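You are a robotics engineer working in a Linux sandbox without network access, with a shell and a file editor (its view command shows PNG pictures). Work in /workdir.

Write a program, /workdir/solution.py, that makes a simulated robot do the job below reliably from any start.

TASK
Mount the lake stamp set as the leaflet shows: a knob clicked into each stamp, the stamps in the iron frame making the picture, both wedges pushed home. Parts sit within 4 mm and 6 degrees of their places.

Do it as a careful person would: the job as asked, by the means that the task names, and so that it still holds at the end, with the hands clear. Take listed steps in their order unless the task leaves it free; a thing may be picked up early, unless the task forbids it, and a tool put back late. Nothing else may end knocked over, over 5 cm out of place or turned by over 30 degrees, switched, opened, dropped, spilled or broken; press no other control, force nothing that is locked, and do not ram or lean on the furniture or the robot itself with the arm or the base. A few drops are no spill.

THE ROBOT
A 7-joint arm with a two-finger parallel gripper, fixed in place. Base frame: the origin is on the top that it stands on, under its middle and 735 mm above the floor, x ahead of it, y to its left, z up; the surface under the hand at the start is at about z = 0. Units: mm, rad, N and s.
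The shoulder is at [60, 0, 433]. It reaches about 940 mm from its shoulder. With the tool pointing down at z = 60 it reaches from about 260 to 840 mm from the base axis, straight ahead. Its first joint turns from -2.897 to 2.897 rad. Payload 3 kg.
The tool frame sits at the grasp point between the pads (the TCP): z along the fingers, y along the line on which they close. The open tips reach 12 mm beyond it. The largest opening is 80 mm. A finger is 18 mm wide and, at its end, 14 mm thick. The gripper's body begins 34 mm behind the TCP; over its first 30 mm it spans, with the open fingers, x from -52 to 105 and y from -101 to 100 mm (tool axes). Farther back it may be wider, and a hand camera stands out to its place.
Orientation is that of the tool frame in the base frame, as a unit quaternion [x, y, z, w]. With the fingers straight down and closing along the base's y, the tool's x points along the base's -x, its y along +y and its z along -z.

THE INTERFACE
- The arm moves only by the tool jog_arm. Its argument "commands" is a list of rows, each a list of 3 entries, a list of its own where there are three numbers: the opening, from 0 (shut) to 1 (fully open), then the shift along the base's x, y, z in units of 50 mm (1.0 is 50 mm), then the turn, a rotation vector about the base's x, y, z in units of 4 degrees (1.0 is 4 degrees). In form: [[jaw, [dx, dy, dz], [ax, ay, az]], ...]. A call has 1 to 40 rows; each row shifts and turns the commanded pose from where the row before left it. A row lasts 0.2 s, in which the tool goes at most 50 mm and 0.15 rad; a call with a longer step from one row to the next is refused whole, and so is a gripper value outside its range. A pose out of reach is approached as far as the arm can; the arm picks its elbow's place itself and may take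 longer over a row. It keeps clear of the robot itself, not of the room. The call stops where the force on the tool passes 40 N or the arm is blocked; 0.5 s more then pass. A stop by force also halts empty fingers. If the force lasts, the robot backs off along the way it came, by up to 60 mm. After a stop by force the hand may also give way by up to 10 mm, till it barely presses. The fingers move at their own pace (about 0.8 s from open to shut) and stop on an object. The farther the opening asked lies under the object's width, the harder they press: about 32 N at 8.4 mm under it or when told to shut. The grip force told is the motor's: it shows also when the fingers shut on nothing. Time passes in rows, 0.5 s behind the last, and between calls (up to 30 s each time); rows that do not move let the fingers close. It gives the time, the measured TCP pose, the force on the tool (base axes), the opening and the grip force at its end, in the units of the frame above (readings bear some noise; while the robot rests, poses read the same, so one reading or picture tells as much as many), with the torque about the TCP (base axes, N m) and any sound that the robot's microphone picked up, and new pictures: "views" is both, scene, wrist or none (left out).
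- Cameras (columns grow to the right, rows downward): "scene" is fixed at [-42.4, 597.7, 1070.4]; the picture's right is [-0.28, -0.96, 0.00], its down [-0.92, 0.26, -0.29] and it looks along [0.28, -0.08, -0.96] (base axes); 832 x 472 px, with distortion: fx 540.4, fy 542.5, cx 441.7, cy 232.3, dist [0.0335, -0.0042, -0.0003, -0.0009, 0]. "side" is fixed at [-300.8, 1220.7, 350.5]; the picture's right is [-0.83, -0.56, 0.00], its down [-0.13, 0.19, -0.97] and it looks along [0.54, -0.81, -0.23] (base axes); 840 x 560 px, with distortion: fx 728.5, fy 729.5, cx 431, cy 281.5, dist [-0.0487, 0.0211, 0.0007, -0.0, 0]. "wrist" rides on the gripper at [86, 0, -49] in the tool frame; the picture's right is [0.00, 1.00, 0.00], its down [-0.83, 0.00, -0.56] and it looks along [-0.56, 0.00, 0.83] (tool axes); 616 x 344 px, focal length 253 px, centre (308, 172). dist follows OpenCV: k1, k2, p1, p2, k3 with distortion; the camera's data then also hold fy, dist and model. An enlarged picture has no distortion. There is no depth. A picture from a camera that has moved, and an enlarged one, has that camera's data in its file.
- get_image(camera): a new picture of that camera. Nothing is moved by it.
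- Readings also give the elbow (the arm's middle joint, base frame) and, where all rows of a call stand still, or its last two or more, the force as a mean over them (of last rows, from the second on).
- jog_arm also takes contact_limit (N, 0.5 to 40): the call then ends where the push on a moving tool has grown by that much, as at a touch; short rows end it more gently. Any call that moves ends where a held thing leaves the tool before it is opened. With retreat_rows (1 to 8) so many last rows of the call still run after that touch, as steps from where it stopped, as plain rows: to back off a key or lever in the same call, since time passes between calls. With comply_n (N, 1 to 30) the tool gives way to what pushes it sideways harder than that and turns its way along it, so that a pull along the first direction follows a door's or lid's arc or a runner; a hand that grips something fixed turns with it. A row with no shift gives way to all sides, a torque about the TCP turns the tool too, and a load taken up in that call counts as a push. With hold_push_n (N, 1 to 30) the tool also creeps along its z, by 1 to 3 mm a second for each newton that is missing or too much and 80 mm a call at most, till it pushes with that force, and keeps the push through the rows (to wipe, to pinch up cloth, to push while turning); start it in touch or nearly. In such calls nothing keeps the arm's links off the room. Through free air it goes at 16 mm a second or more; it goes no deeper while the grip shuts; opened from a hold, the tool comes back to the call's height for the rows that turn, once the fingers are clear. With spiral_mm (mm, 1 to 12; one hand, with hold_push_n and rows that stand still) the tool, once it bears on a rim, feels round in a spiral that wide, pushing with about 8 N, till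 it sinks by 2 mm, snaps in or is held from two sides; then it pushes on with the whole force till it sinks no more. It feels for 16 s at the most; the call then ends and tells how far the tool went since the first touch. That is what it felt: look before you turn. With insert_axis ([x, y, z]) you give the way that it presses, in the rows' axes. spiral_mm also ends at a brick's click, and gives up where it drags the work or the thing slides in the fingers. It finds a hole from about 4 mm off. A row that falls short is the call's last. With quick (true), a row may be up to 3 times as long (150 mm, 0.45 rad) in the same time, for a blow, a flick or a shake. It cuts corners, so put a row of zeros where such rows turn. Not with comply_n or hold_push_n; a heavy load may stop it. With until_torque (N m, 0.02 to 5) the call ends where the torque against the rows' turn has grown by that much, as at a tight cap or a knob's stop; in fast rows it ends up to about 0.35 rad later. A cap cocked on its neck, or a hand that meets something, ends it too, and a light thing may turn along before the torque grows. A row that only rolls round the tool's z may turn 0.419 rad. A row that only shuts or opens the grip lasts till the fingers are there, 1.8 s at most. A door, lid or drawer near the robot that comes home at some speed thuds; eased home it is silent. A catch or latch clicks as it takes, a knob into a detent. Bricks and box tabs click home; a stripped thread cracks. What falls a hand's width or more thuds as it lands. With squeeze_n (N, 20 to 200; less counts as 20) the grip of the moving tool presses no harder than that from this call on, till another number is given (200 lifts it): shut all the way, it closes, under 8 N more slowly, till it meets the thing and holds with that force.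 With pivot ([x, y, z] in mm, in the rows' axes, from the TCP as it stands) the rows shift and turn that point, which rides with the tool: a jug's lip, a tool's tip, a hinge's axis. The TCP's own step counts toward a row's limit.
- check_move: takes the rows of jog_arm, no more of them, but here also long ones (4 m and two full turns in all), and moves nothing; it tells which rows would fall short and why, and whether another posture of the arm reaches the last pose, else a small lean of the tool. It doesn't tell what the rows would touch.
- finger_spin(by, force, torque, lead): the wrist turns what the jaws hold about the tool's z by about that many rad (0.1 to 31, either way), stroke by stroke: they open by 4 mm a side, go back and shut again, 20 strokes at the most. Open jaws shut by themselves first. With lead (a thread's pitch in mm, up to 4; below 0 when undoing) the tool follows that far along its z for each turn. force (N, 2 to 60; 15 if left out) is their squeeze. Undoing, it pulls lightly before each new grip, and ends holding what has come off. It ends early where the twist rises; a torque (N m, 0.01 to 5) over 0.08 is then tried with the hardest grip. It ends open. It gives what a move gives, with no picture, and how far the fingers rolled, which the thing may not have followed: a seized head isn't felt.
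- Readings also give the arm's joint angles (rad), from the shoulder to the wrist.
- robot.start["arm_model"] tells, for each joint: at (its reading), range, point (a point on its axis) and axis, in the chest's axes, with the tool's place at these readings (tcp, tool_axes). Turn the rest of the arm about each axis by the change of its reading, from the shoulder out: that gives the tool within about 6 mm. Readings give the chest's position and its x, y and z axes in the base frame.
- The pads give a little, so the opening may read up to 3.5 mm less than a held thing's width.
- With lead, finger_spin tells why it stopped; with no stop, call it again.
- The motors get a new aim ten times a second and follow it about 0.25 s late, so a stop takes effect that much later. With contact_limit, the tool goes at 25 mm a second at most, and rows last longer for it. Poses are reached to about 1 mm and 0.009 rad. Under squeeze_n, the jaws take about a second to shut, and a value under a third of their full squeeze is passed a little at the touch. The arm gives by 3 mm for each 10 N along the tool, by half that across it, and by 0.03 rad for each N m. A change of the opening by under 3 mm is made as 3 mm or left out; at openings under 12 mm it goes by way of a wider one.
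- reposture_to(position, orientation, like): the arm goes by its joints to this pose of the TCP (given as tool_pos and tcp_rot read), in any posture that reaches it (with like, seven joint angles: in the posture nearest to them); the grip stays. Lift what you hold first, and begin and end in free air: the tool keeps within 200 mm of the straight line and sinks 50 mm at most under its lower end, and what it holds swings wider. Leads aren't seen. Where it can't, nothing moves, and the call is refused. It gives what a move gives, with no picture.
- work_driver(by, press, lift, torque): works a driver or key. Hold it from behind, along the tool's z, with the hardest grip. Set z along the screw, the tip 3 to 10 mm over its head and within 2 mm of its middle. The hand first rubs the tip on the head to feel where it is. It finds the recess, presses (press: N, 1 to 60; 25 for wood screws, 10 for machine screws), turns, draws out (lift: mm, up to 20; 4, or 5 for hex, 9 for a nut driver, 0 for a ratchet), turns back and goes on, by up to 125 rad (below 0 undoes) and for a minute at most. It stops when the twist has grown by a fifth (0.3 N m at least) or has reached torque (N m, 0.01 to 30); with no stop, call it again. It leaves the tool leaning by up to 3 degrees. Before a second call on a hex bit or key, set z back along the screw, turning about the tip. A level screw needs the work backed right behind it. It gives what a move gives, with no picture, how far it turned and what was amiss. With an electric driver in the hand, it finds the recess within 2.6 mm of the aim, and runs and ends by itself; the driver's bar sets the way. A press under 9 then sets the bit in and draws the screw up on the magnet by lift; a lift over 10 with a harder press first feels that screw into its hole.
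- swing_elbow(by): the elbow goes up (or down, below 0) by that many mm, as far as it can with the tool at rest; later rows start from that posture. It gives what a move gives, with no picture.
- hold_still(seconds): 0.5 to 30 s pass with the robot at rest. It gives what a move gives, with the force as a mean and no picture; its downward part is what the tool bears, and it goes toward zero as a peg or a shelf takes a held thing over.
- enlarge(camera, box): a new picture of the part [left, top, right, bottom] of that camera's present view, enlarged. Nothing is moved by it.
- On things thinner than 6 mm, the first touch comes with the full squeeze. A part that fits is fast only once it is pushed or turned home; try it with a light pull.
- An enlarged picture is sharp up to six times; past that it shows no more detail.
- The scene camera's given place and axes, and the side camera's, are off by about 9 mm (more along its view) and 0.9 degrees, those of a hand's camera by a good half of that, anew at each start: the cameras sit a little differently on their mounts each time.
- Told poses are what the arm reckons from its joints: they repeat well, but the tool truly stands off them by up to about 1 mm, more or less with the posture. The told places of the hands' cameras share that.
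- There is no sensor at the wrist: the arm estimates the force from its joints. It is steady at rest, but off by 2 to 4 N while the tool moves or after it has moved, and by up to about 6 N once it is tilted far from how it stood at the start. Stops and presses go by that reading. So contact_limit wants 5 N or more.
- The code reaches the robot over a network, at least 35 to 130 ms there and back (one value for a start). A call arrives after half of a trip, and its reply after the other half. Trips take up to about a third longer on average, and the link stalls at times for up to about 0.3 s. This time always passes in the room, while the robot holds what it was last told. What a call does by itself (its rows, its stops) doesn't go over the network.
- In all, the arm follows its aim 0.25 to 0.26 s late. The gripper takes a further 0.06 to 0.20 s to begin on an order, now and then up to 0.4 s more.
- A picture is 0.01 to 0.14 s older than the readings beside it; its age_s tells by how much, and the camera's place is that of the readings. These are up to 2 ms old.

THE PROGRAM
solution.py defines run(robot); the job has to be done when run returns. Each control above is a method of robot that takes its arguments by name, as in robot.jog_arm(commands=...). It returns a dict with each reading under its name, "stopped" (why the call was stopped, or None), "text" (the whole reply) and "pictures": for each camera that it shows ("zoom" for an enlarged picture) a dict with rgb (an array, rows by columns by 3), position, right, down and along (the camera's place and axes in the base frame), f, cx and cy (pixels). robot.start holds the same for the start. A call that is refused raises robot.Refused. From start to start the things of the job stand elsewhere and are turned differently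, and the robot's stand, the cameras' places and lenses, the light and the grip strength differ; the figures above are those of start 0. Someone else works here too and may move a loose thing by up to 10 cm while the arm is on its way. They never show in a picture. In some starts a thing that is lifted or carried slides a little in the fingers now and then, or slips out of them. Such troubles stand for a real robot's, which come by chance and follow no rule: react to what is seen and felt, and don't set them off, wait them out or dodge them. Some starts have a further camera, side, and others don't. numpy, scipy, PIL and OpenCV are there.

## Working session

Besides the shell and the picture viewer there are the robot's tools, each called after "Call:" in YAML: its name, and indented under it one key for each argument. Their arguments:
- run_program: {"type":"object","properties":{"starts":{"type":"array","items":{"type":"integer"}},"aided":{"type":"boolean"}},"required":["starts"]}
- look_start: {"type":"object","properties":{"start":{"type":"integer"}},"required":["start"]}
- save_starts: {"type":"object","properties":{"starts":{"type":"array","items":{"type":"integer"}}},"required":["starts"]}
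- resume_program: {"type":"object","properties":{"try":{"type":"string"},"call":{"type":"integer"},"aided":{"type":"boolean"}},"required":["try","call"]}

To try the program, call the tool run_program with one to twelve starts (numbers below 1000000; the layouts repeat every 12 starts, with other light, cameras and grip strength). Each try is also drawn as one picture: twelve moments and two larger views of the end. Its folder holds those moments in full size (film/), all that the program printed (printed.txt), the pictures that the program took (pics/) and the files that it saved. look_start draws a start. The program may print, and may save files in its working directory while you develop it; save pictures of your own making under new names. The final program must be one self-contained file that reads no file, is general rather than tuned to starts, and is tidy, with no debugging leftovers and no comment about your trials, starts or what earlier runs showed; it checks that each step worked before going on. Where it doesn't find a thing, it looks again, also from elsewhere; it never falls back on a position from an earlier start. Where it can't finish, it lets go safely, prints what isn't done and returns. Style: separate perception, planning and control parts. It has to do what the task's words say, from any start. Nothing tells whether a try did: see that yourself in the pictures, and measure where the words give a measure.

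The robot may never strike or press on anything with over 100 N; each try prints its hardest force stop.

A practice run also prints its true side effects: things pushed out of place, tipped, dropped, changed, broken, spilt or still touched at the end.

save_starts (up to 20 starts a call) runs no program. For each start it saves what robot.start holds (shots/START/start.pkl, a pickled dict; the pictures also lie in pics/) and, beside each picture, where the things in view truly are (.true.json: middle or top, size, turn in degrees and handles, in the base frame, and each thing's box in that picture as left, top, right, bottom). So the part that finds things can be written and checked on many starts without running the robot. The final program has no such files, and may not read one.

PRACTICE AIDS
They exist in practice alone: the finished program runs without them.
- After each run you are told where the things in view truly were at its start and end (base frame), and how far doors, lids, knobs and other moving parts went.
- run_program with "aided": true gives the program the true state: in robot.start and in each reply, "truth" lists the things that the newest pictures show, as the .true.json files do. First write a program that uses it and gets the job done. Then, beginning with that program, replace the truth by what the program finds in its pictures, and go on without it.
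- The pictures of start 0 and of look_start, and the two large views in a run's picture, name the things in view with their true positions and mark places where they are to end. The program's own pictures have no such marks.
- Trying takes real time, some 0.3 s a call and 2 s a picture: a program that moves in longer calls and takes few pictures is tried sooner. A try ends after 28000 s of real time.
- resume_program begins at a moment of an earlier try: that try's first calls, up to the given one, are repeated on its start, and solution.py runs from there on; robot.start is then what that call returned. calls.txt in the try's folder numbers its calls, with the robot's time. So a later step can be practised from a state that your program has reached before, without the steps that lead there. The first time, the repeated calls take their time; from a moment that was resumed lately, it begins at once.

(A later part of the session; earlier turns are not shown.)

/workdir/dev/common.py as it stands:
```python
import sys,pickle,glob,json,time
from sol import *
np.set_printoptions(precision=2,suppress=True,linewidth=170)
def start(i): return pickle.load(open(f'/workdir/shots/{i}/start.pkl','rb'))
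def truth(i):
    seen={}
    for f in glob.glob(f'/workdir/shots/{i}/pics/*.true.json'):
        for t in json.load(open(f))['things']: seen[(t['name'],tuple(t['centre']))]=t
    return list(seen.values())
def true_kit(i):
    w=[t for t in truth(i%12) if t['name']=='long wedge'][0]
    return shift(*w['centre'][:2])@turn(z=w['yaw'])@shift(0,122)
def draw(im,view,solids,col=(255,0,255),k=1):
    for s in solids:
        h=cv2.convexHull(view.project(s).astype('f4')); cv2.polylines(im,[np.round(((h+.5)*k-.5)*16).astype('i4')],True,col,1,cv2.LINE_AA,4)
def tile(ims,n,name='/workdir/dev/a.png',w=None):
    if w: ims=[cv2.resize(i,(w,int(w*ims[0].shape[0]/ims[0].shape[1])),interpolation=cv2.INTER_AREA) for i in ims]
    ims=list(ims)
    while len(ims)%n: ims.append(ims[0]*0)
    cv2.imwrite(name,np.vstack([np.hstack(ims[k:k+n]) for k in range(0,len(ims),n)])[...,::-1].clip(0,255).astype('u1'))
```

View /workdir/dev/a.png

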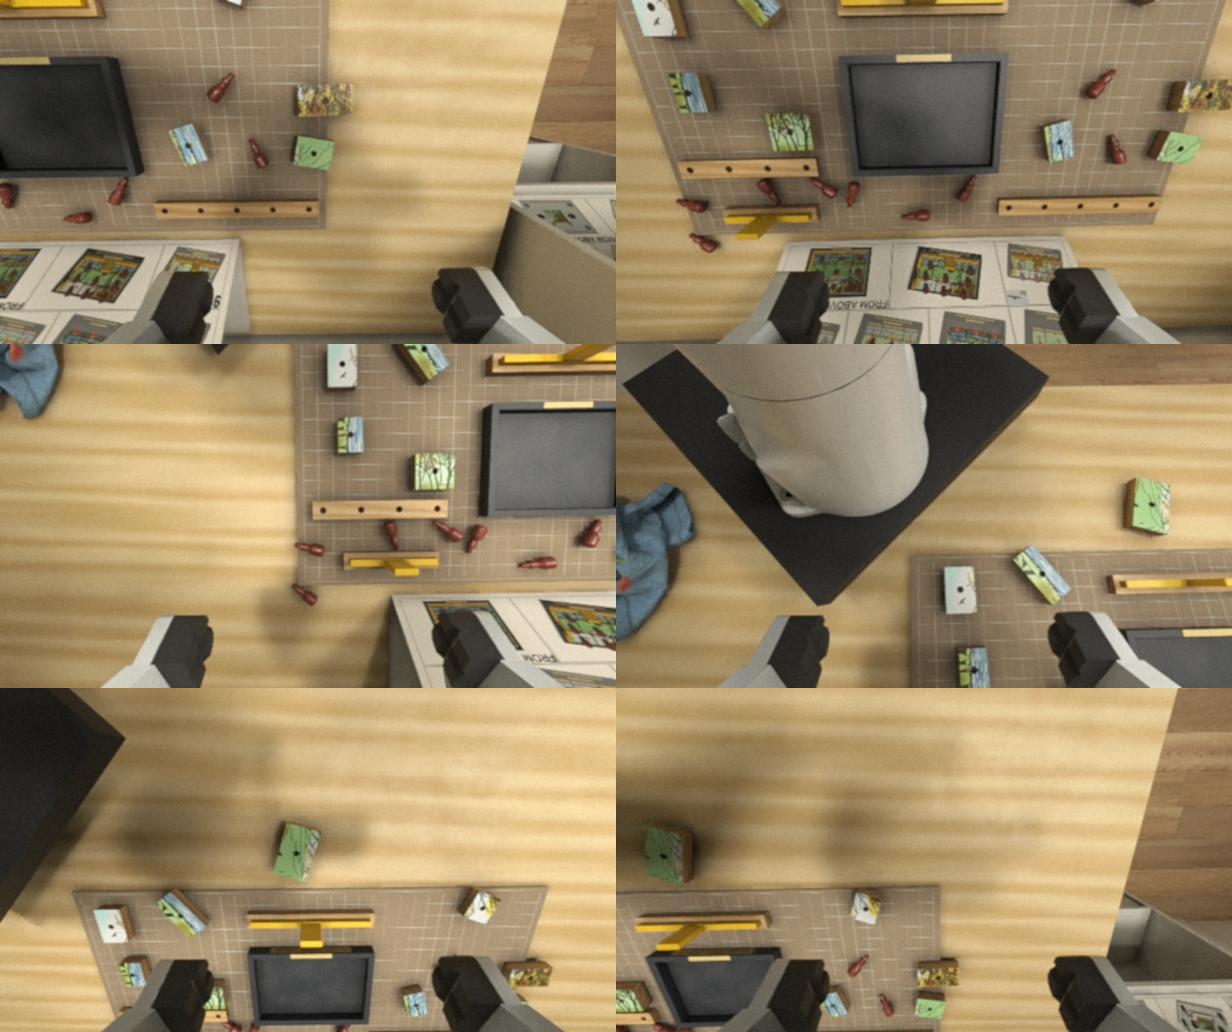

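View /workdir/dev/b.png

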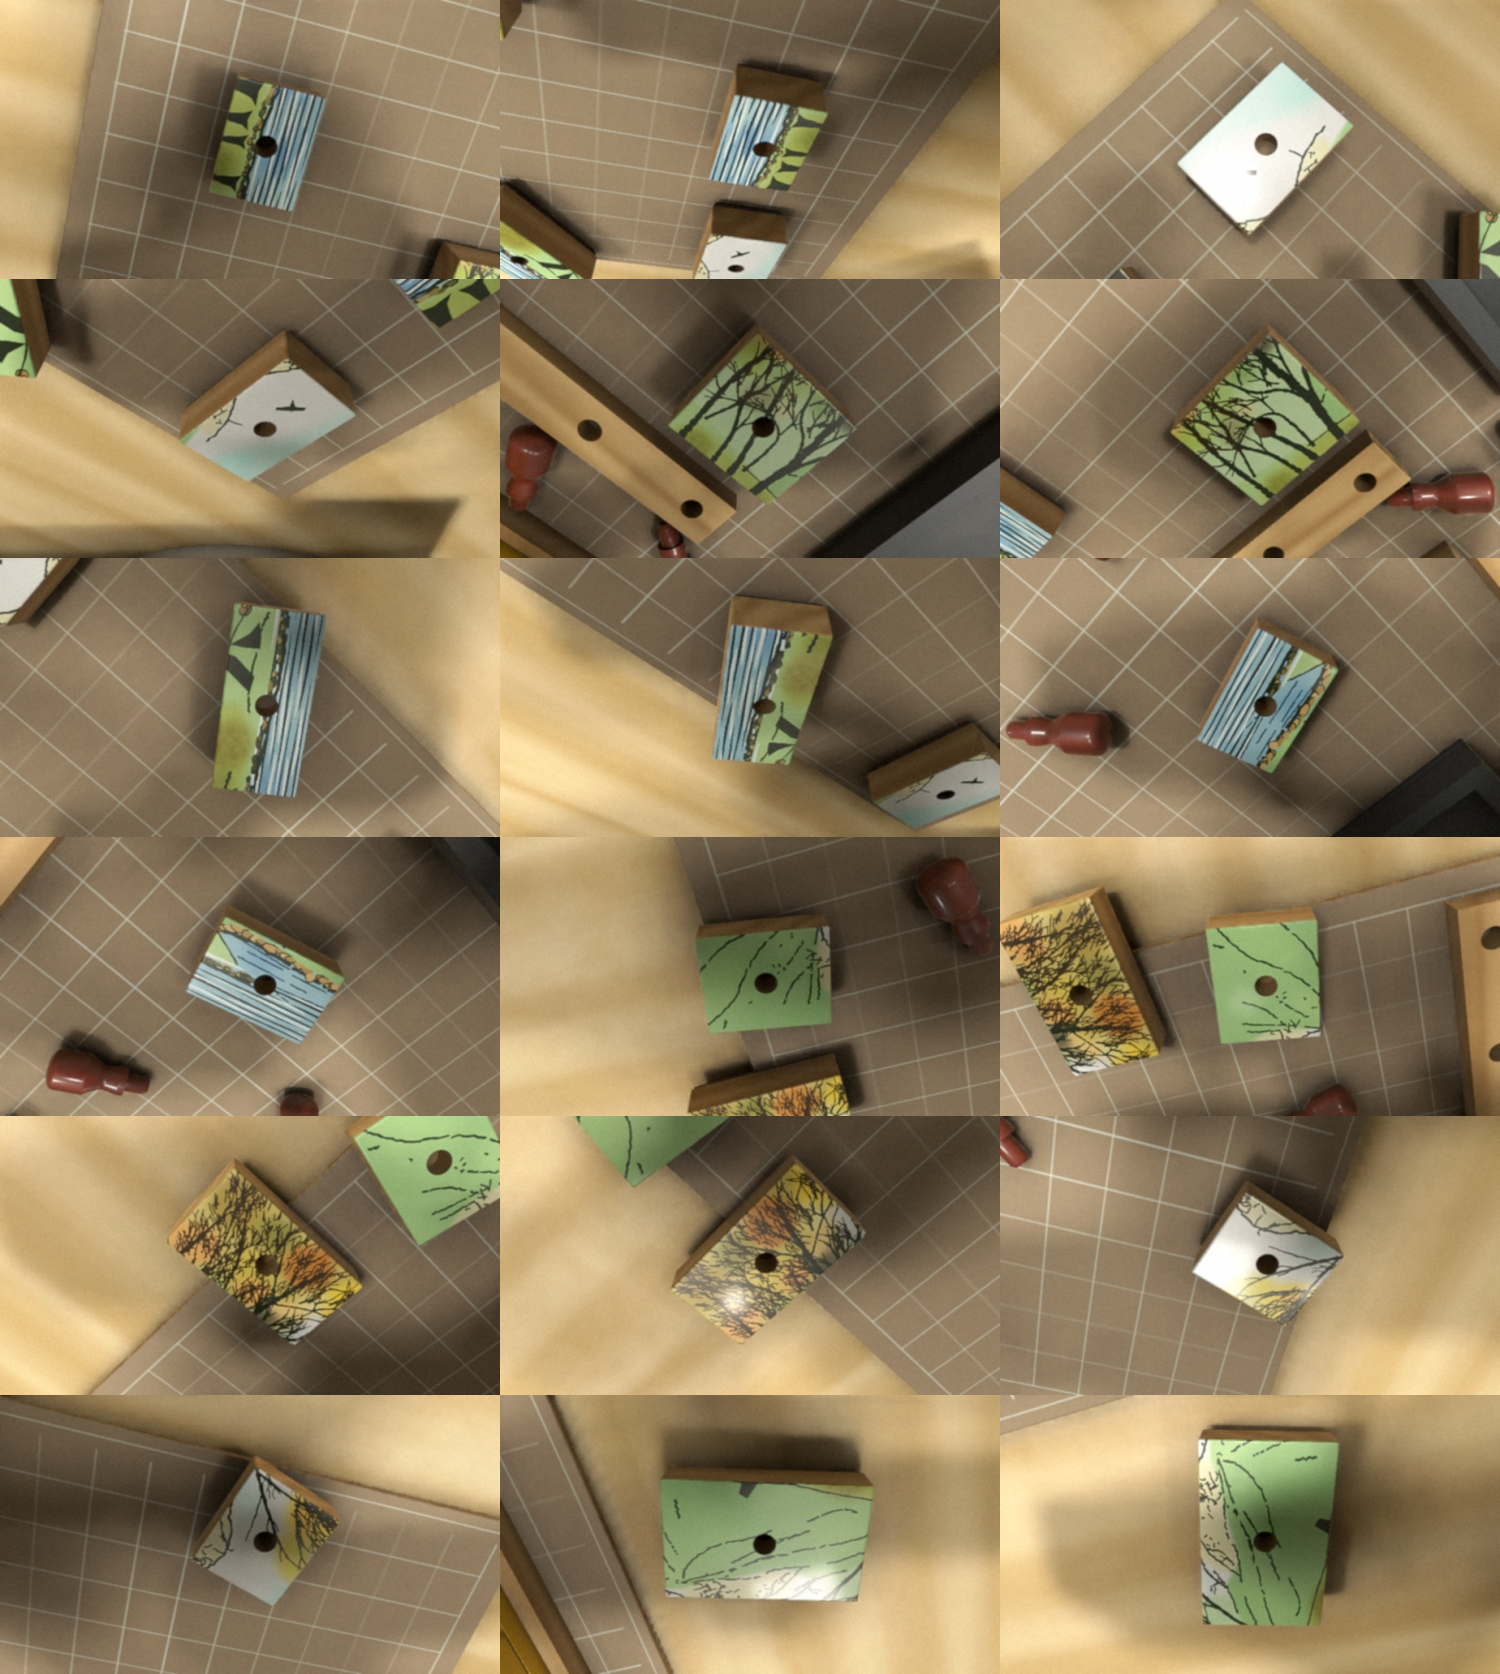

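Call:
run_program:
  starts: [13,14,15,16,17,19,20,21,22,23]
  aided: true

```text
start 13: the program ran to its end; ended at 136 s after 94 calls; force stops 0; side effects: none; picture: runs/011_start13/film.png
truly, at the start (base frame, mm): treetop stamp middle [430.0, 483.0, 16.0], turned 144.0 degrees; cloud stamp middle [124.0, 682.0, 13.0], turned -172.0 degrees; bird stamp middle [185.0, 150.0, 16.0], turned 180.0 degrees; trunk stamp middle [296.0, 241.0, 16.0], turned 150.0 degrees; hillside stamp middle [137.0, 590.0, 16.0], turned -101.0 degrees; peak stamp middle [325.0, 654.0, 16.0], turned 78.0 degrees; ripple stamp middle [270.0, 160.0, 16.0], turned 180.0 degrees; shore stamp middle [144.0, 272.0, 16.0], turned 93.0 degrees; bay stamp middle [348.0, 573.0, 16.0], turned 29.0 degrees; short wedge middle [433.0, 215.0, 39.0], turned -90.0 degrees; long wedge middle [183.0, 430.0, 39.0], turned -90.0 degrees; stamp knob middle [395.0, 690.0, 13.0], turned -60.0 degrees; stamp knob middle [314.0, 704.0, 13.0], turned -146.0 degrees; stamp knob middle [276.0, 569.0, 13.0], turned 18.0 degrees; stamp knob middle [354.0, 771.0, 12.0], turned 3.0 degrees; stamp knob middle [403.0, 626.0, 13.0], turned 120.0 degrees
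truly, at the end (base frame, mm): treetop stamp middle [430.0, 483.0, 16.0], turned 144.0 degrees; cloud stamp middle [124.0, 682.0, 13.0], turned -172.0 degrees; bird stamp middle [185.0, 150.0, 16.0], turned 180.0 degrees; trunk stamp middle [296.0, 241.0, 16.0], turned 150.0 degrees; hillside stamp middle [137.0, 590.0, 16.0], turned -101.0 degrees; peak stamp middle [325.0, 654.0, 16.0], turned 78.0 degrees; ripple stamp middle [270.0, 160.0, 16.0], turned 180.0 degrees; shore stamp middle [144.0, 272.0, 16.0], turned 93.0 degrees; bay stamp middle [348.0, 573.0, 16.0], turned 29.0 degrees; short wedge middle [433.0, 215.0, 39.0], turned -90.0 degrees; long wedge middle [183.0, 430.0, 39.0], turned -90.0 degrees; stamp knob middle [395.0, 690.0, 13.0], turned -60.0 degrees; stamp knob middle [314.0, 704.0, 13.0], turned -146.0 degrees; stamp knob middle [276.0, 569.0, 13.0], turned 18.0 degrees; stamp knob middle [354.0, 771.0, 12.0], turned 3.0 degrees; stamp knob middle [403.0, 626.0, 13.0], turned 120.0 degrees
kit [312. 428.   0.] -90.00000000000001 [306.13 429.45   1.33] -89.51781986904392 mount [-10.66   0.01   3.64] [ 0.27 -0.34 -0.13] 0.7524038461538461
survey -320 70 [267.8 749.1 253.6] [ 1.26  0.96  0.07  1.04 -0.06  1.14  1.31]
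survey 0 70 [334.1 429.6 272.4] [0.85 0.2  0.1  2.24 0.25 0.88 0.76]
survey 320 70 [403.3 110.1 275.1] [ 0.45 -0.   -0.2   2.48  0.13  1.18  0.16]
survey 320 -210 [208.3 108.9 251.4] [ 0.56 -0.18 -0.2   2.86  0.25  1.3   0.19]
survey 0 -210 [ 53.2 427.4 272.7] [ 1.07 -0.07  0.47  2.6   0.48  0.67  1.13]
survey -320 -210 [ 52.3 747.1 272.3] [1.33 0.83 0.29 1.27 0.06 1.08 1.49]
raise_elbow [ 0.29  0.54  0.35  2.54 -0.09  0.93  0.23]
  -> [0.52 0.51 0.16 2.54 0.05 0.93 0.11]

start 14: the program ran to its end; ended at 144 s after 94 calls; force stops 0; side effects: none; picture: runs/011_start14/film.png
truly, at the start (base frame, mm): treetop stamp middle [333.0, 681.0, 15.0], turned 132.0 degrees; cloud stamp middle [244.0, 600.0, 16.0], turned 6.0 degrees; bird stamp middle [185.0, 50.0, 16.0], turned -180.0 degrees; trunk stamp middle [268.0, 145.0, 16.0], turned -126.0 degrees; hillside stamp middle [119.0, 484.0, 14.0], turned 52.0 degrees; peak stamp middle [339.0, 537.0, 16.0], turned 119.0 degrees; ripple stamp middle [270.0, 60.0, 16.0], turned -180.0 degrees; shore stamp middle [186.0, 200.0, 16.0], turned 174.0 degrees; bay stamp middle [261.0, 529.0, 16.0], turned 15.0 degrees; short wedge middle [433.0, 115.0, 39.0], turned -90.0 degrees; long wedge middle [183.0, 330.0, 39.0], turned -90.0 degrees; stamp knob middle [312.0, 612.0, 13.0], turned 45.0 degrees; stamp knob middle [456.0, 630.0, 13.0], turned 134.0 degrees; stamp knob middle [434.0, 302.0, 13.0], turned 45.0 degrees; stamp knob middle [455.0, 521.0, 13.0], turned 141.0 degrees; stamp knob middle [365.0, 603.0, 13.0], turned 136.0 degrees
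truly, at the end (base frame, mm): treetop stamp middle [333.0, 681.0, 15.0], turned 132.0 degrees; cloud stamp middle [244.0, 600.0, 16.0], turned 6.0 degrees; bird stamp middle [185.0, 50.0, 16.0], turned -180.0 degrees; trunk stamp middle [268.0, 145.0, 16.0], turned -126.0 degrees; hillside stamp middle [119.0, 484.0, 14.0], turned 52.0 degrees; peak stamp middle [339.0, 537.0, 16.0], turned 119.0 degrees; ripple stamp middle [323.0, 18.0, 16.0], turned 178.0 degrees; shore stamp middle [186.0, 200.0, 16.0], turned 174.0 degrees; bay stamp middle [261.0, 529.0, 16.0], turned 15.0 degrees; short wedge middle [433.0, 115.0, 39.0], turned -90.0 degrees; long wedge middle [183.0, 330.0, 39.0], turned -90.0 degrees; stamp knob middle [312.0, 612.0, 13.0], turned 45.0 degrees; stamp knob middle [456.0, 630.0, 13.0], turned 134.0 degrees; stamp knob middle [434.0, 302.0, 13.0], turned 45.0 degrees; stamp knob middle [455.0, 521.0, 13.0], turned 141.0 degrees; stamp knob middle [365.0, 603.0, 13.0], turned 136.0 degrees
kit [304. 324.   0.] -90.00000000000001 [304.27 330.1   -0.24] -89.10369379006197 mount [ -2.2    0.85 -11.62] [ 0.43  0.51 -0.63] 0.7668269230769231
survey -320 70 [327.2 650.7 270.8] [0.98 0.73 0.19 1.41 0.12 1.13 1.06]
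survey 0 70 [332.7 330.5 271.5] [0.72 0.01 0.1  2.5  0.26 0.83 0.61]
survey 320 70 [403.6  11.1 273.4] [ 0.3  -0.04 -0.27  2.52 -0.01  1.18  0.03]
survey 320 -210 [209.1   8.6 249.6] [ 0.33 -0.24 -0.32  2.92 -0.04  1.33  0.06]
survey 0 -210 [118.6 326.7 273.2] [ 0.93 -0.24  0.28  2.77  0.69  0.95  0.66]
survey -320 -210 [ 47.6 646.7 271.6] [1.27 0.51 0.3  1.82 0.14 0.85 1.42]

start 15: the program ran to its end; ended at 155 s after 95 calls; force stops 0; side effects: none; picture: runs/011_start15/film.png
truly, at the start (base frame, mm): treetop stamp middle [294.0, 716.0, 16.0], turned -8.0 degrees; cloud stamp middle [174.0, 775.0, 15.0], turned -12.0 degrees; bird stamp middle [185.0, 150.0, 16.0], turned -180.0 degrees; trunk stamp middle [270.0, 260.0, 16.0], turned -82.0 degrees; hillside stamp middle [118.0, 453.0, 13.0], turned 83.0 degrees; peak stamp middle [265.0, 615.0, 16.0], turned -176.0 degrees; ripple stamp middle [270.0, 160.0, 16.0], turned -180.0 degrees; shore stamp middle [46.0, 247.0, 10.0], turned 73.0 degrees; bay stamp middle [435.0, 481.0, 16.0], turned -103.0 degrees; short wedge middle [433.0, 215.0, 39.0], turned -90.0 degrees; long wedge middle [183.0, 430.0, 39.0], turned -90.0 degrees; stamp knob middle [456.0, 581.0, 13.0], turned -47.0 degrees; stamp knob middle [361.0, 747.0, 13.0], turned 161.0 degrees; stamp knob middle [342.0, 549.0, 13.0], turned 10.0 degrees; stamp knob middle [401.0, 640.0, 13.0], turned -62.0 degrees; stamp knob middle [342.0, 595.0, 13.0], turned -168.0 degrees
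truly, at the end (base frame, mm): treetop stamp middle [294.0, 716.0, 16.0], turned -8.0 degrees; cloud stamp middle [174.0, 775.0, 15.0], turned -12.0 degrees; bird stamp middle [185.0, 150.0, 16.0], turned -180.0 degrees; trunk stamp middle [270.0, 260.0, 16.0], turned -82.0 degrees; hillside stamp middle [118.0, 453.0, 13.0], turned 83.0 degrees; peak stamp middle [265.0, 615.0, 16.0], turned -176.0 degrees; ripple stamp middle [270.0, 160.0, 16.0], turned -180.0 degrees; shore stamp middle [46.0, 247.0, 10.0], turned 73.0 degrees; bay stamp middle [435.0, 481.0, 16.0], turned -103.0 degrees; short wedge middle [433.0, 215.0, 39.0], turned -90.0 degrees; long wedge middle [183.0, 430.0, 39.0], turned -90.0 degrees; stamp knob middle [456.0, 581.0, 13.0], turned -47.0 degrees; stamp knob middle [361.0, 747.0, 13.0], turned 161.0 degrees; stamp knob middle [342.0, 549.0, 13.0], turned 10.0 degrees; stamp knob middle [401.0, 640.0, 13.0], turned -62.0 degrees; stamp knob middle [342.0, 595.0, 13.0], turned -168.0 degrees
kit [304. 420.   0.] -90.00000000000001 [305.61 429.85   0.68] -90.05965444864621 mount [-2.24 -0.03  4.75] [-0.52 -0.34 -0.05] 0.7393364928909952
survey -320 70 [270.9 749.6 252.7] [ 1.35  0.97 -0.09  1.04  0.08  1.14  1.27]
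survey 0 70 [333.9 430.  271.6] [ 1.03  0.2  -0.08  2.23  0.3   0.89  0.74]
survey 320 70 [399.4 109.6 275.2] [ 0.61 -0.01 -0.36  2.49  0.13  1.18  0.17]
survey 320 -210 [205.3 109.8 250.2] [ 0.73 -0.2  -0.38  2.88  0.23  1.28  0.22]
survey 0 -210 [ 53.4 430.7 271.8] [ 1.23 -0.05  0.3   2.6   0.47  0.66  1.15]
survey -320 -210 [ 53.9 749.9 271.2] [1.42 0.83 0.16 1.25 0.16 1.09 1.45]
raise_elbow [0.64 0.5  0.06 2.54 0.13 0.93 0.05]
  -> [0.64 0.5  0.06 2.54 0.13 0.93 0.05]

start 16: the program ran to its end; ended at 163 s after 91 calls; force stops 0; side effects: none; picture: runs/011_start16/film.png
truly, at the start (base frame, mm): treetop stamp middle [215.0, 755.0, 16.0], turned -90.0 degrees; cloud stamp middle [69.0, 761.0, 13.0], turned 123.0 degrees; bird stamp middle [152.0, 279.0, 16.0], turned -16.0 degrees; trunk stamp middle [389.0, 147.0, 16.0], turned -103.0 degrees; hillside stamp middle [155.0, 634.0, 16.0], turned -86.0 degrees; peak stamp middle [300.0, 691.0, 16.0], turned 12.0 degrees; ripple stamp middle [220.0, 210.0, 16.0], turned -180.0 degrees; shore stamp middle [71.0, 298.0, 14.0], turned -54.0 degrees; bay stamp middle [275.0, 791.0, 16.0], turned -71.0 degrees; short wedge middle [383.0, 265.0, 39.0], turned -90.0 degrees; long wedge middle [133.0, 480.0, 39.0], turned -90.0 degrees; stamp knob middle [236.0, 692.0, 13.0], turned -100.0 degrees; stamp knob middle [261.0, 597.0, 13.0], turned 18.0 degrees; stamp knob middle [346.0, 752.0, 13.0], turned -85.0 degrees; stamp knob middle [365.0, 532.0, 13.0], turned -68.0 degrees; stamp knob middle [351.0, 708.0, 13.0], turned -49.0 degrees
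truly, at the end (base frame, mm): treetop stamp middle [215.0, 755.0, 16.0], turned -90.0 degrees; cloud stamp middle [69.0, 761.0, 13.0], turned 123.0 degrees; bird stamp middle [152.0, 279.0, 16.0], turned -16.0 degrees; trunk stamp middle [389.0, 147.0, 16.0], turned -103.0 degrees; hillside stamp middle [155.0, 634.0, 16.0], turned -86.0 degrees; peak stamp middle [300.0, 691.0, 16.0], turned 12.0 degrees; ripple stamp middle [220.0, 210.0, 16.0], turned -180.0 degrees; shore stamp middle [71.0, 298.0, 14.0], turned -54.0 degrees; bay stamp middle [275.0, 791.0, 16.0], turned -71.0 degrees; short wedge middle [383.0, 265.0, 39.0], turned -90.0 degrees; long wedge middle [133.0, 480.0, 39.0], turned -90.0 degrees; stamp knob middle [236.0, 692.0, 13.0], turned -100.0 degrees; stamp knob middle [261.0, 597.0, 13.0], turned 18.0 degrees; stamp knob middle [346.0, 752.0, 13.0], turned -85.0 degrees; stamp knob middle [365.0, 532.0, 13.0], turned -68.0 degrees; stamp knob middle [351.0, 708.0, 13.0], turned -49.0 degrees
kit [260. 488.   0.] -90.00000000000001 [254.11 481.29  -0.31] -90.0372133306522 mount [0.92 4.1  5.5 ] [0.09 0.56 0.1 ] 0.8289156626506025
survey -320 70 [324.7 695.4 251.6] [ 0.99  0.84  0.31  1.31 -0.27  1.03 -0.23]
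survey 0 70 [281.8 481.  270.4] [0.88 0.24 0.2  2.19 0.24 0.86 0.91]
survey 320 70 [347.9 161.5 273.1] [ 0.49 -0.09 -0.08  2.6   0.22  1.13  0.26]
survey 320 -210 [ 44.8 270.9 249.7] [ 1.06  0.1   0.54  2.53 -0.01  1.4   0.06]
survey 0 -210 [  2.2 481.5 271.1] [1.11 0.09 0.53 2.44 0.37 0.64 1.34]
survey -320 -210 [  2.1 801.5 271.4] [1.48 1.14 0.26 0.72 0.03 1.29 1.58]

start 17: the program ran to its end; ended at 138 s after 91 calls; force stops 0; side effects: none; picture: runs/011_start17/film.png
truly, at the start (base frame, mm): treetop stamp middle [686.0, 311.0, 16.0], turned -135.0 degrees; cloud stamp middle [736.0, 486.0, 10.0], turned 138.0 degrees; bird stamp middle [345.0, -10.0, 16.0], turned -163.0 degrees; trunk stamp middle [369.0, -267.0, 13.0], turned -44.0 degrees; hillside stamp middle [574.0, 262.0, 16.0], turned -128.0 degrees; peak stamp middle [697.0, 138.0, 16.0], turned 121.0 degrees; ripple stamp middle [304.0, -78.0, 16.0], turned 135.0 degrees; shore stamp middle [291.0, 87.0, 16.0], turned -31.0 degrees; bay stamp middle [775.0, 288.0, 16.0], turned -172.0 degrees; short wedge middle [458.0, -154.0, 39.0], turned -135.0 degrees; long wedge middle [433.0, 175.0, 39.0], turned -135.0 degrees; stamp knob middle [650.0, 177.0, 13.0], turned -96.0 degrees; stamp knob middle [723.0, 76.0, 13.0], turned 90.0 degrees; stamp knob middle [614.0, 33.0, 13.0], turned -155.0 degrees; stamp knob middle [640.0, 76.0, 13.0], turned -164.0 degrees; stamp knob middle [560.0, -40.0, 13.0], turned 74.0 degrees
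truly, at the end (base frame, mm): treetop stamp middle [686.0, 311.0, 16.0], turned -135.0 degrees; cloud stamp middle [736.0, 486.0, 10.0], turned 138.0 degrees; bird stamp middle [345.0, -10.0, 16.0], turned -163.0 degrees; trunk stamp middle [369.0, -267.0, 13.0], turned -44.0 degrees; hillside stamp middle [574.0, 262.0, 16.0], turned -128.0 degrees; peak stamp middle [697.0, 138.0, 16.0], turned 121.0 degrees; ripple stamp middle [304.0, -78.0, 16.0], turned 135.0 degrees; shore stamp middle [291.0, 87.0, 16.0], turned -31.0 degrees; bay stamp middle [775.0, 288.0, 16.0], turned -172.0 degrees; short wedge middle [458.0, -154.0, 39.0], turned -135.0 degrees; long wedge middle [433.0, 175.0, 39.0], turned -135.0 degrees; stamp knob middle [650.0, 177.0, 13.0], turned -96.0 degrees; stamp knob middle [723.0, 76.0, 13.0], turned 90.0 degrees; stamp knob middle [614.0, 33.0, 13.0], turned -155.0 degrees; stamp knob middle [640.0, 76.0, 13.0], turned -164.0 degrees; stamp knob middle [560.0, -40.0, 13.0], turned 74.0 degrees
kit [540.  72.   0.] -135.0 [519.68  88.72   0.89] -135.36707523790884 mount [3.71 1.7  1.56] [0.15 0.3  0.32] 0.7057416267942583
survey -320 70 [767.  293.7 272.4] [ 0.41  1.01 -0.15  0.9   0.37  1.37  1.02]
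survey 0 70 [539.4  68.1 271.9] [ 0.38  0.15 -0.29  2.31  0.32  0.89  0.65]
survey 320 70 [ 358.1 -202.8  275. ] [-0.02  0.01 -0.61  2.47  0.09  1.19  0.1 ]
survey 320 -210 [221.6 -65.5 250.7] [ 0.02 -0.22 -0.62  2.86  0.07  1.31  0.21]
survey 0 -210 [342.2 269.  272.5] [ 0.6  -0.16  0.1   2.72  0.46  0.66  1.11]
survey -320 -210 [570.9 491.9 271.9] [0.68 0.68 0.04 1.5  0.28 1.   1.35]

start 19: the program ran to its end; ended at 141 s after 94 calls; force stops 0; side effects: none; picture: runs/011_start19/film.png
truly, at the start (base frame, mm): treetop stamp middle [265.0, 705.0, 16.0], turned -90.0 degrees; cloud stamp middle [24.0, 724.0, 10.0], turned -156.0 degrees; bird stamp middle [185.0, 150.0, 16.0], turned -180.0 degrees; trunk stamp middle [296.0, 290.0, 16.0], turned -170.0 degrees; hillside stamp middle [52.0, 535.0, 10.0], turned -139.0 degrees; peak stamp middle [336.0, 679.0, 16.0], turned -109.0 degrees; ripple stamp middle [270.0, 160.0, 16.0], turned -180.0 degrees; shore stamp middle [161.0, 294.0, 16.0], turned 28.0 degrees; bay stamp middle [434.0, 499.0, 16.0], turned -97.0 degrees; short wedge middle [433.0, 215.0, 39.0], turned -90.0 degrees; long wedge middle [183.0, 430.0, 39.0], turned -90.0 degrees; stamp knob middle [267.0, 596.0, 13.0], turned -83.0 degrees; stamp knob middle [400.0, 582.0, 13.0], turned -80.0 degrees; stamp knob middle [398.0, 549.0, 14.0], turned 8.0 degrees; stamp knob middle [308.0, 574.0, 13.0], turned -107.0 degrees; stamp knob middle [343.0, 777.0, 11.0], turned 128.0 degrees
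truly, at the end (base frame, mm): treetop stamp middle [265.0, 705.0, 16.0], turned -90.0 degrees; cloud stamp middle [24.0, 724.0, 10.0], turned -156.0 degrees; bird stamp middle [185.0, 150.0, 16.0], turned -180.0 degrees; trunk stamp middle [296.0, 290.0, 16.0], turned -170.0 degrees; hillside stamp middle [52.0, 535.0, 10.0], turned -139.0 degrees; peak stamp middle [336.0, 679.0, 16.0], turned -109.0 degrees; ripple stamp middle [270.0, 160.0, 16.0], turned -180.0 degrees; shore stamp middle [161.0, 294.0, 16.0], turned 28.0 degrees; bay stamp middle [434.0, 499.0, 16.0], turned -97.0 degrees; short wedge middle [433.0, 215.0, 39.0], turned -90.0 degrees; long wedge middle [183.0, 430.0, 39.0], turned -90.0 degrees; stamp knob middle [267.0, 596.0, 13.0], turned -83.0 degrees; stamp knob middle [400.0, 582.0, 13.0], turned -80.0 degrees; stamp knob middle [398.0, 549.0, 14.0], turned 8.0 degrees; stamp knob middle [308.0, 574.0, 13.0], turned -107.0 degrees; stamp knob middle [343.0, 777.0, 11.0], turned 128.0 degrees
kit [316. 412.   0.] -90.00000000000001 [305.42 431.25   0.77] -90.16263370129165 mount [-0.78  0.56  5.67] [-0.15  0.33  0.92] 0.7619047619047619
survey -320 70 [270.7 751.1 253.2] [ 1.41  0.99 -0.19  1.01  0.17  1.16  1.24]
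survey 0 70 [333.7 431.4 271.9] [ 1.15  0.2  -0.2   2.23  0.32  0.89  0.73]
survey 320 70 [398.9 111.  274. ] [ 0.73 -0.01 -0.47  2.49  0.14  1.18  0.17]
survey 320 -210 [204.4 111.6 250.9] [ 0.84 -0.21 -0.5   2.88  0.21  1.28  0.26]
survey 0 -210 [ 53.  432.  271.8] [ 1.33 -0.04  0.2   2.59  0.46  0.66  1.16]
survey -320 -210 [ 54.6 751.8 272.1] [1.45 0.83 0.1  1.24 0.22 1.09 1.43]
raise_elbow [ 0.75  0.5  -0.03  2.54  0.19  0.94  0.02]
  -> [ 0.75  0.5  -0.03  2.54  0.19  0.94  0.01]

start 20: the program ran to its end; ended at 145 s after 98 calls; force stops 0; side effects: none; picture: runs/011_start20/film.png
truly, at the start (base frame, mm): treetop stamp middle [646.0, 253.0, 16.0], turned -18.0 degrees; cloud stamp middle [533.0, 432.0, 10.0], turned -24.0 degrees; bird stamp middle [237.0, -25.0, 16.0], turned 135.0 degrees; trunk stamp middle [375.0, -7.0, 16.0], turned -127.0 degrees; hillside stamp middle [346.0, 267.0, 10.0], turned 176.0 degrees; peak stamp middle [808.0, 275.0, 16.0], turned 38.0 degrees; ripple stamp middle [198.0, 85.0, 10.0], turned -129.0 degrees; shore stamp middle [334.0, 63.0, 16.0], turned -86.0 degrees; bay stamp middle [740.0, 259.0, 16.0], turned -124.0 degrees; short wedge middle [458.0, -154.0, 39.0], turned -135.0 degrees; long wedge middle [433.0, 175.0, 39.0], turned -135.0 degrees; stamp knob middle [705.0, 177.0, 13.0], turned 71.0 degrees; stamp knob middle [662.0, 166.0, 13.0], turned 9.0 degrees; stamp knob middle [534.0, -38.0, 13.0], turned -39.0 degrees; stamp knob middle [580.0, 203.0, 13.0], turned -56.0 degrees; stamp knob middle [850.0, 112.0, 8.0], turned 132.0 degrees
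truly, at the end (base frame, mm): treetop stamp middle [646.0, 253.0, 16.0], turned -18.0 degrees; cloud stamp middle [533.0, 432.0, 10.0], turned -24.0 degrees; bird stamp middle [237.0, -25.0, 16.0], turned 135.0 degrees; trunk stamp middle [375.0, -7.0, 16.0], turned -127.0 degrees; hillside stamp middle [346.0, 267.0, 10.0], turned 176.0 degrees; peak stamp middle [808.0, 275.0, 16.0], turned 38.0 degrees; ripple stamp middle [198.0, 85.0, 10.0], turned -129.0 degrees; shore stamp middle [334.0, 63.0, 16.0], turned -86.0 degrees; bay stamp middle [740.0, 259.0, 16.0], turned -124.0 degrees; short wedge middle [458.0, -154.0, 39.0], turned -135.0 degrees; long wedge middle [433.0, 175.0, 39.0], turned -135.0 degrees; stamp knob middle [705.0, 177.0, 13.0], turned 71.0 degrees; stamp knob middle [662.0, 166.0, 13.0], turned 9.0 degrees; stamp knob middle [534.0, -38.0, 13.0], turned -39.0 degrees; stamp knob middle [580.0, 203.0, 13.0], turned -56.0 degrees; stamp knob middle [850.0, 112.0, 8.0], turned 132.0 degrees
kit [532.  84.   0.] -135.0 [517.95  88.61  -0.6 ] -135.10050199928492 mount [0.18 4.43 2.92] [0.   0.05 0.32] 0.7951807228915663
survey -320 70 [763.8 294.9 270.6] [ 0.35  0.98 -0.02  0.95  0.26  1.33  1.05]
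survey 0 70 [537.7  68.1 271.2] [ 0.18  0.14 -0.1   2.32  0.28  0.87  0.67]
survey 320 70 [ 358.  -203.9  273.2] [-0.2   0.01 -0.43  2.47  0.08  1.18  0.1 ]
survey 320 -210 [221.1 -65.7 248.6] [-0.19 -0.18 -0.4   2.86  0.11  1.31  0.16]
survey 0 -210 [339.4 266.8 271.2] [ 0.42 -0.17  0.3   2.73  0.52  0.66  1.07]
survey -320 -210 [567.2 492.4 270.6] [0.58 0.68 0.17 1.51 0.18 0.98 1.4 ]
raise_elbow [-0.07  0.49 -0.    2.57 -0.07  0.92 -0.01]
  -> [-0.07  0.49 -0.    2.57 -0.07  0.92 -0.01]

start 21: the program ran to its end; ended at 149 s after 93 calls; force stops 0; side effects: none; picture: runs/011_start21/film.png
truly, at the start (base frame, mm): treetop stamp middle [215.0, 705.0, 16.0], turned -90.0 degrees; cloud stamp middle [98.0, 735.0, 16.0], turned 87.0 degrees; bird stamp middle [116.0, 232.0, 16.0], turned 4.0 degrees; trunk stamp middle [220.0, 260.0, 16.0], turned -82.0 degrees; hillside stamp middle [38.0, 507.0, 10.0], turned -32.0 degrees; peak stamp middle [331.0, 702.0, 16.0], turned -175.0 degrees; ripple stamp middle [220.0, 160.0, 16.0], turned -180.0 degrees; shore stamp middle [77.0, 323.0, 14.0], turned -74.0 degrees; bay stamp middle [298.0, 611.0, 16.0], turned -38.0 degrees; short wedge middle [383.0, 215.0, 39.0], turned -90.0 degrees; long wedge middle [133.0, 430.0, 39.0], turned -90.0 degrees; stamp knob middle [218.0, 558.0, 13.0], turned -114.0 degrees; stamp knob middle [317.0, 789.0, 8.0], turned 85.0 degrees; stamp knob middle [352.0, 386.0, 13.0], turned -110.0 degrees; stamp knob middle [375.0, 504.0, 13.0], turned -5.0 degrees; stamp knob middle [423.0, 668.0, 11.0], turned -32.0 degrees
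truly, at the end (base frame, mm): treetop stamp middle [215.0, 705.0, 16.0], turned -90.0 degrees; cloud stamp middle [98.0, 735.0, 16.0], turned 87.0 degrees; bird stamp middle [116.0, 232.0, 16.0], turned 4.0 degrees; trunk stamp middle [220.0, 260.0, 16.0], turned -82.0 degrees; hillside stamp middle [38.0, 507.0, 10.0], turned -32.0 degrees; peak stamp middle [331.0, 702.0, 16.0], turned -175.0 degrees; ripple stamp middle [220.0, 160.0, 16.0], turned -180.0 degrees; shore stamp middle [77.0, 323.0, 14.0], turned -74.0 degrees; bay stamp middle [298.0, 611.0, 16.0], turned -38.0 degrees; short wedge middle [383.0, 215.0, 39.0], turned -90.0 degrees; long wedge middle [133.0, 431.0, 39.0], turned -90.0 degrees; stamp knob middle [218.0, 558.0, 13.0], turned -114.0 degrees; stamp knob middle [317.0, 789.0, 8.0], turned 85.0 degrees; stamp knob middle [352.0, 386.0, 13.0], turned -110.0 degrees; stamp knob middle [375.0, 504.0, 13.0], turned -5.0 degrees; stamp knob middle [423.0, 668.0, 11.0], turned -32.0 degrees
kit [252. 428.   0.] -90.00000000000001 [252.97 429.97  -0.89] -90.31048298362033 mount [  0.69  -0.93 -12.08] [ 0.22 -0.12 -0.35] 0.7721822541966427
survey -320 70 [366.2 749.1 270.5] [ 1.1   1.07  0.28  0.86 -0.53  1.19 -1.72]
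survey 0 70 [364.9 428.8 270.5] [ 0.71  0.15  0.26  2.38 -0.53  0.52 -1.72]
survey 320 70 [345.  110.  272.5] [ 0.35 -0.15 -0.06  2.67  0.16  1.13  0.19]
survey 320 -210 [ 42.  220.5 248.6] [ 1.   -0.04  0.62  2.69  0.06  1.35  0.01]
survey 0 -210 [ 84.5 430.9 270.5] [ 0.99 -0.06  0.58  2.6  -0.39  0.63 -1.24]
survey -320 -210 [ 87.5 750.8 270.4] [ 1.35  0.86  0.37  1.23 -0.59  1.17 -1.28]

start 22: the program ran to its end; ended at 159 s after 98 calls; force stops 0; side effects: none; picture: runs/011_start22/film.png
truly, at the start (base frame, mm): treetop stamp middle [760.0, 300.0, 16.0], turned -62.0 degrees; cloud stamp middle [656.0, 442.0, 15.0], turned 146.0 degrees; bird stamp middle [237.0, -25.0, 16.0], turned 135.0 degrees; trunk stamp middle [373.0, -23.0, 16.0], turned 72.0 degrees; hillside stamp middle [368.0, 204.0, 14.0], turned -177.0 degrees; peak stamp middle [647.0, 33.0, 16.0], turned 48.0 degrees; ripple stamp middle [304.0, -78.0, 16.0], turned 135.0 degrees; shore stamp middle [258.0, 179.0, 10.0], turned 98.0 degrees; bay stamp middle [624.0, 197.0, 16.0], turned 102.0 degrees; short wedge middle [458.0, -154.0, 39.0], turned -135.0 degrees; long wedge middle [433.0, 175.0, 39.0], turned -135.0 degrees; stamp knob middle [615.0, -6.0, 13.0], turned -50.0 degrees; stamp knob middle [729.0, 177.0, 13.0], turned 95.0 degrees; stamp knob middle [687.0, 207.0, 13.0], turned -168.0 degrees; stamp knob middle [663.0, 130.0, 13.0], turned 41.0 degrees; stamp knob middle [670.0, 290.0, 13.0], turned 95.0 degrees
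truly, at the end (base frame, mm): treetop stamp middle [760.0, 300.0, 16.0], turned -62.0 degrees; cloud stamp middle [656.0, 442.0, 15.0], turned 146.0 degrees; bird stamp middle [237.0, -25.0, 16.0], turned 135.0 degrees; trunk stamp middle [373.0, -23.0, 16.0], turned 72.0 degrees; hillside stamp middle [368.0, 204.0, 14.0], turned -177.0 degrees; peak stamp middle [647.0, 33.0, 16.0], turned 48.0 degrees; ripple stamp middle [304.0, -78.0, 16.0], turned 135.0 degrees; shore stamp middle [258.0, 179.0, 10.0], turned 98.0 degrees; bay stamp middle [624.0, 197.0, 16.0], turned 102.0 degrees; short wedge middle [458.0, -154.0, 39.0], turned -135.0 degrees; long wedge middle [433.0, 175.0, 39.0], turned -135.0 degrees; stamp knob middle [615.0, -6.0, 13.0], turned -50.0 degrees; stamp knob middle [729.0, 177.0, 13.0], turned 95.0 degrees; stamp knob middle [687.0, 207.0, 13.0], turned -168.0 degrees; stamp knob middle [663.0, 130.0, 13.0], turned 41.0 degrees; stamp knob middle [670.0, 290.0, 13.0], turned 95.0 degrees
kit [496.  96.   0.] -135.0 [520.7   89.65   0.17] -135.19656034106671 mount [  1.32   1.58 -10.3 ] [-0.19 -0.01 -0.03] 0.7879518072289157
survey -320 70 [767.6 295.4 271.4] [ 0.34  1.01 -0.01  0.9   0.25  1.36  1.06]
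survey 0 70 [540.3  69.5 272.1] [ 0.18  0.14 -0.09  2.31  0.28  0.88  0.68]
survey 320 70 [ 314.  -155.1  271. ] [-0.19 -0.36 -0.42  2.86 -0.12  0.88  0.31]
survey 320 -210 [222.7 -65.4 250.7] [-0.12 -0.19 -0.47  2.86  0.11  1.31  0.17]
survey 0 -210 [342.8 269.  271. ] [ 0.47 -0.15  0.24  2.71  0.49  0.67  1.09]
survey -320 -210 [570.4 493.6 271.6] [0.6  0.68 0.14 1.5  0.21 0.98 1.38]
raise_elbow [-0.03  0.49 -0.04  2.57 -0.05  0.91 -0.02]
  -> [-0.03  0.49 -0.04  2.57 -0.05  0.91 -0.02]

start 23: the program ran to its end; ended at 151 s after 98 calls; force stops 0; side effects: none; picture: runs/011_start23/film.png
truly, at the start (base frame, mm): treetop stamp middle [702.0, 327.0, 16.0], turned -156.0 degrees; cloud stamp middle [602.0, 413.0, 15.0], turned 131.0 degrees; bird stamp middle [237.0, -25.0, 16.0], turned 135.0 degrees; trunk stamp middle [378.0, -33.0, 16.0], turned -179.0 degrees; hillside stamp middle [346.0, 186.0, 13.0], turned 60.0 degrees; peak stamp middle [743.0, 221.0, 16.0], turned -25.0 degrees; ripple stamp middle [304.0, -78.0, 16.0], turned 135.0 degrees; shore stamp middle [276.0, 73.0, 16.0], turned 49.0 degrees; bay stamp middle [615.0, 11.0, 16.0], turned 81.0 degrees; short wedge middle [458.0, -154.0, 39.0], turned -135.0 degrees; long wedge middle [433.0, 175.0, 39.0], turned -135.0 degrees; stamp knob middle [636.0, 200.0, 13.0], turned -48.0 degrees; stamp knob middle [719.0, 272.0, 13.0], turned -151.0 degrees; stamp knob middle [761.0, 304.0, 13.0], turned 134.0 degrees; stamp knob middle [687.0, 163.0, 13.0], turned -56.0 degrees; stamp knob middle [543.0, -28.0, 13.0], turned -153.0 degrees
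truly, at the end (base frame, mm): treetop stamp middle [702.0, 327.0, 16.0], turned -156.0 degrees; cloud stamp middle [602.0, 413.0, 15.0], turned 131.0 degrees; bird stamp middle [237.0, -25.0, 16.0], turned 135.0 degrees; trunk stamp middle [378.0, -33.0, 16.0], turned -179.0 degrees; hillside stamp middle [346.0, 186.0, 13.0], turned 60.0 degrees; peak stamp middle [743.0, 221.0, 16.0], turned -25.0 degrees; ripple stamp middle [304.0, -78.0, 16.0], turned 135.0 degrees; shore stamp middle [276.0, 73.0, 16.0], turned 49.0 degrees; bay stamp middle [615.0, 11.0, 16.0], turned 81.0 degrees; short wedge middle [458.0, -154.0, 39.0], turned -135.0 degrees; long wedge middle [433.0, 175.0, 39.0], turned -135.0 degrees; stamp knob middle [636.0, 200.0, 13.0], turned -48.0 degrees; stamp knob middle [719.0, 272.0, 13.0], turned -151.0 degrees; stamp knob middle [761.0, 304.0, 13.0], turned 134.0 degrees; stamp knob middle [687.0, 163.0, 13.0], turned -56.0 degrees; stamp knob middle [543.0, -28.0, 13.0], turned -153.0 degrees
kit [528.  68.   0.] -135.0 [521.12  89.2    1.41] -135.350845351085 mount [-0.16  1.02 10.3 ] [0.27 0.38 0.82] 0.7929411764705883
survey -320 70 [768.5 294.4 272. ] [ 0.41  1.02 -0.16  0.88  0.38  1.38  1.02]
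survey 0 70 [541.4  68.7 272.5] [ 0.38  0.15 -0.3   2.3   0.32  0.89  0.65]
survey 320 70 [ 312.5 -155.1  273.1] [-0.05 -0.4  -0.58  2.86 -0.21  0.89  0.38]
survey 320 -210 [223.  -64.9 251.5] [ 0.04 -0.22 -0.64  2.86  0.07  1.31  0.22]
survey 0 -210 [344.3 268.3 272.8] [ 0.62 -0.15  0.08  2.71  0.46  0.67  1.1 ]
survey -320 -210 [571.5 493.5 272.4] [0.69 0.68 0.02 1.5  0.29 1.   1.34]
raise_elbow [ 0.12  0.5  -0.16  2.57  0.05  0.92 -0.1 ]
  -> [ 0.12  0.5  -0.16  2.57  0.05  0.92 -0.1 ]
```

```bash
ls /workdir/runs
```

```text
002_start1
003_start0
004_start0
005_start0
006_start0
007_start0
008_start0
010_start0
010_start6
011_start13
011_start14
011_start15
011_start16
011_start17
011_start19
011_start20
011_start21
011_start22
011_start23
```

```bash
cd /workdir/dev; cat > t.py <<'E'
from common import *
ims=[]
for i in (0,2,9,13,14,21,22,23):
    p=start(i)['pictures']['wrist']; print(i,p['f'],p['cx'],p['cy'],p['rgb'].shape,p.get('dist'), start(i)['gripper_width'])
    im=p['rgb'][230:344,140:476]; ims.append(cv2.resize((255*(im/255.)**.6).astype('u1'),None,fx=2,fy=2,interpolation=cv2.INTER_CUBIC))
L=pickle.load(open('/workdir/runs/008_start0/log.pkl','rb'))
tile(ims,2)
tile([(255*(L[i]['rgb']/255.)**.6) for i in (5,7,8,10,14,18)],2,'b.png')
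E
python3 t.py
```

```text
0 252.9 308.0 172.0 (344, 616, 3) None 80.0
2 252.9 308.0 172.0 (344, 616, 3) None 80.0
9 252.9 308.0 172.0 (344, 616, 3) None 80.1
13 252.9 308.0 172.0 (344, 616, 3) None 79.9
14 252.9 308.0 172.0 (344, 616, 3) None 79.9
21 252.9 308.0 172.0 (344, 616, 3) None 80.0
22 252.9 308.0 172.0 (344, 616, 3) None 80.0
23 252.9 308.0 172.0 (344, 616, 3) None 79.9
```

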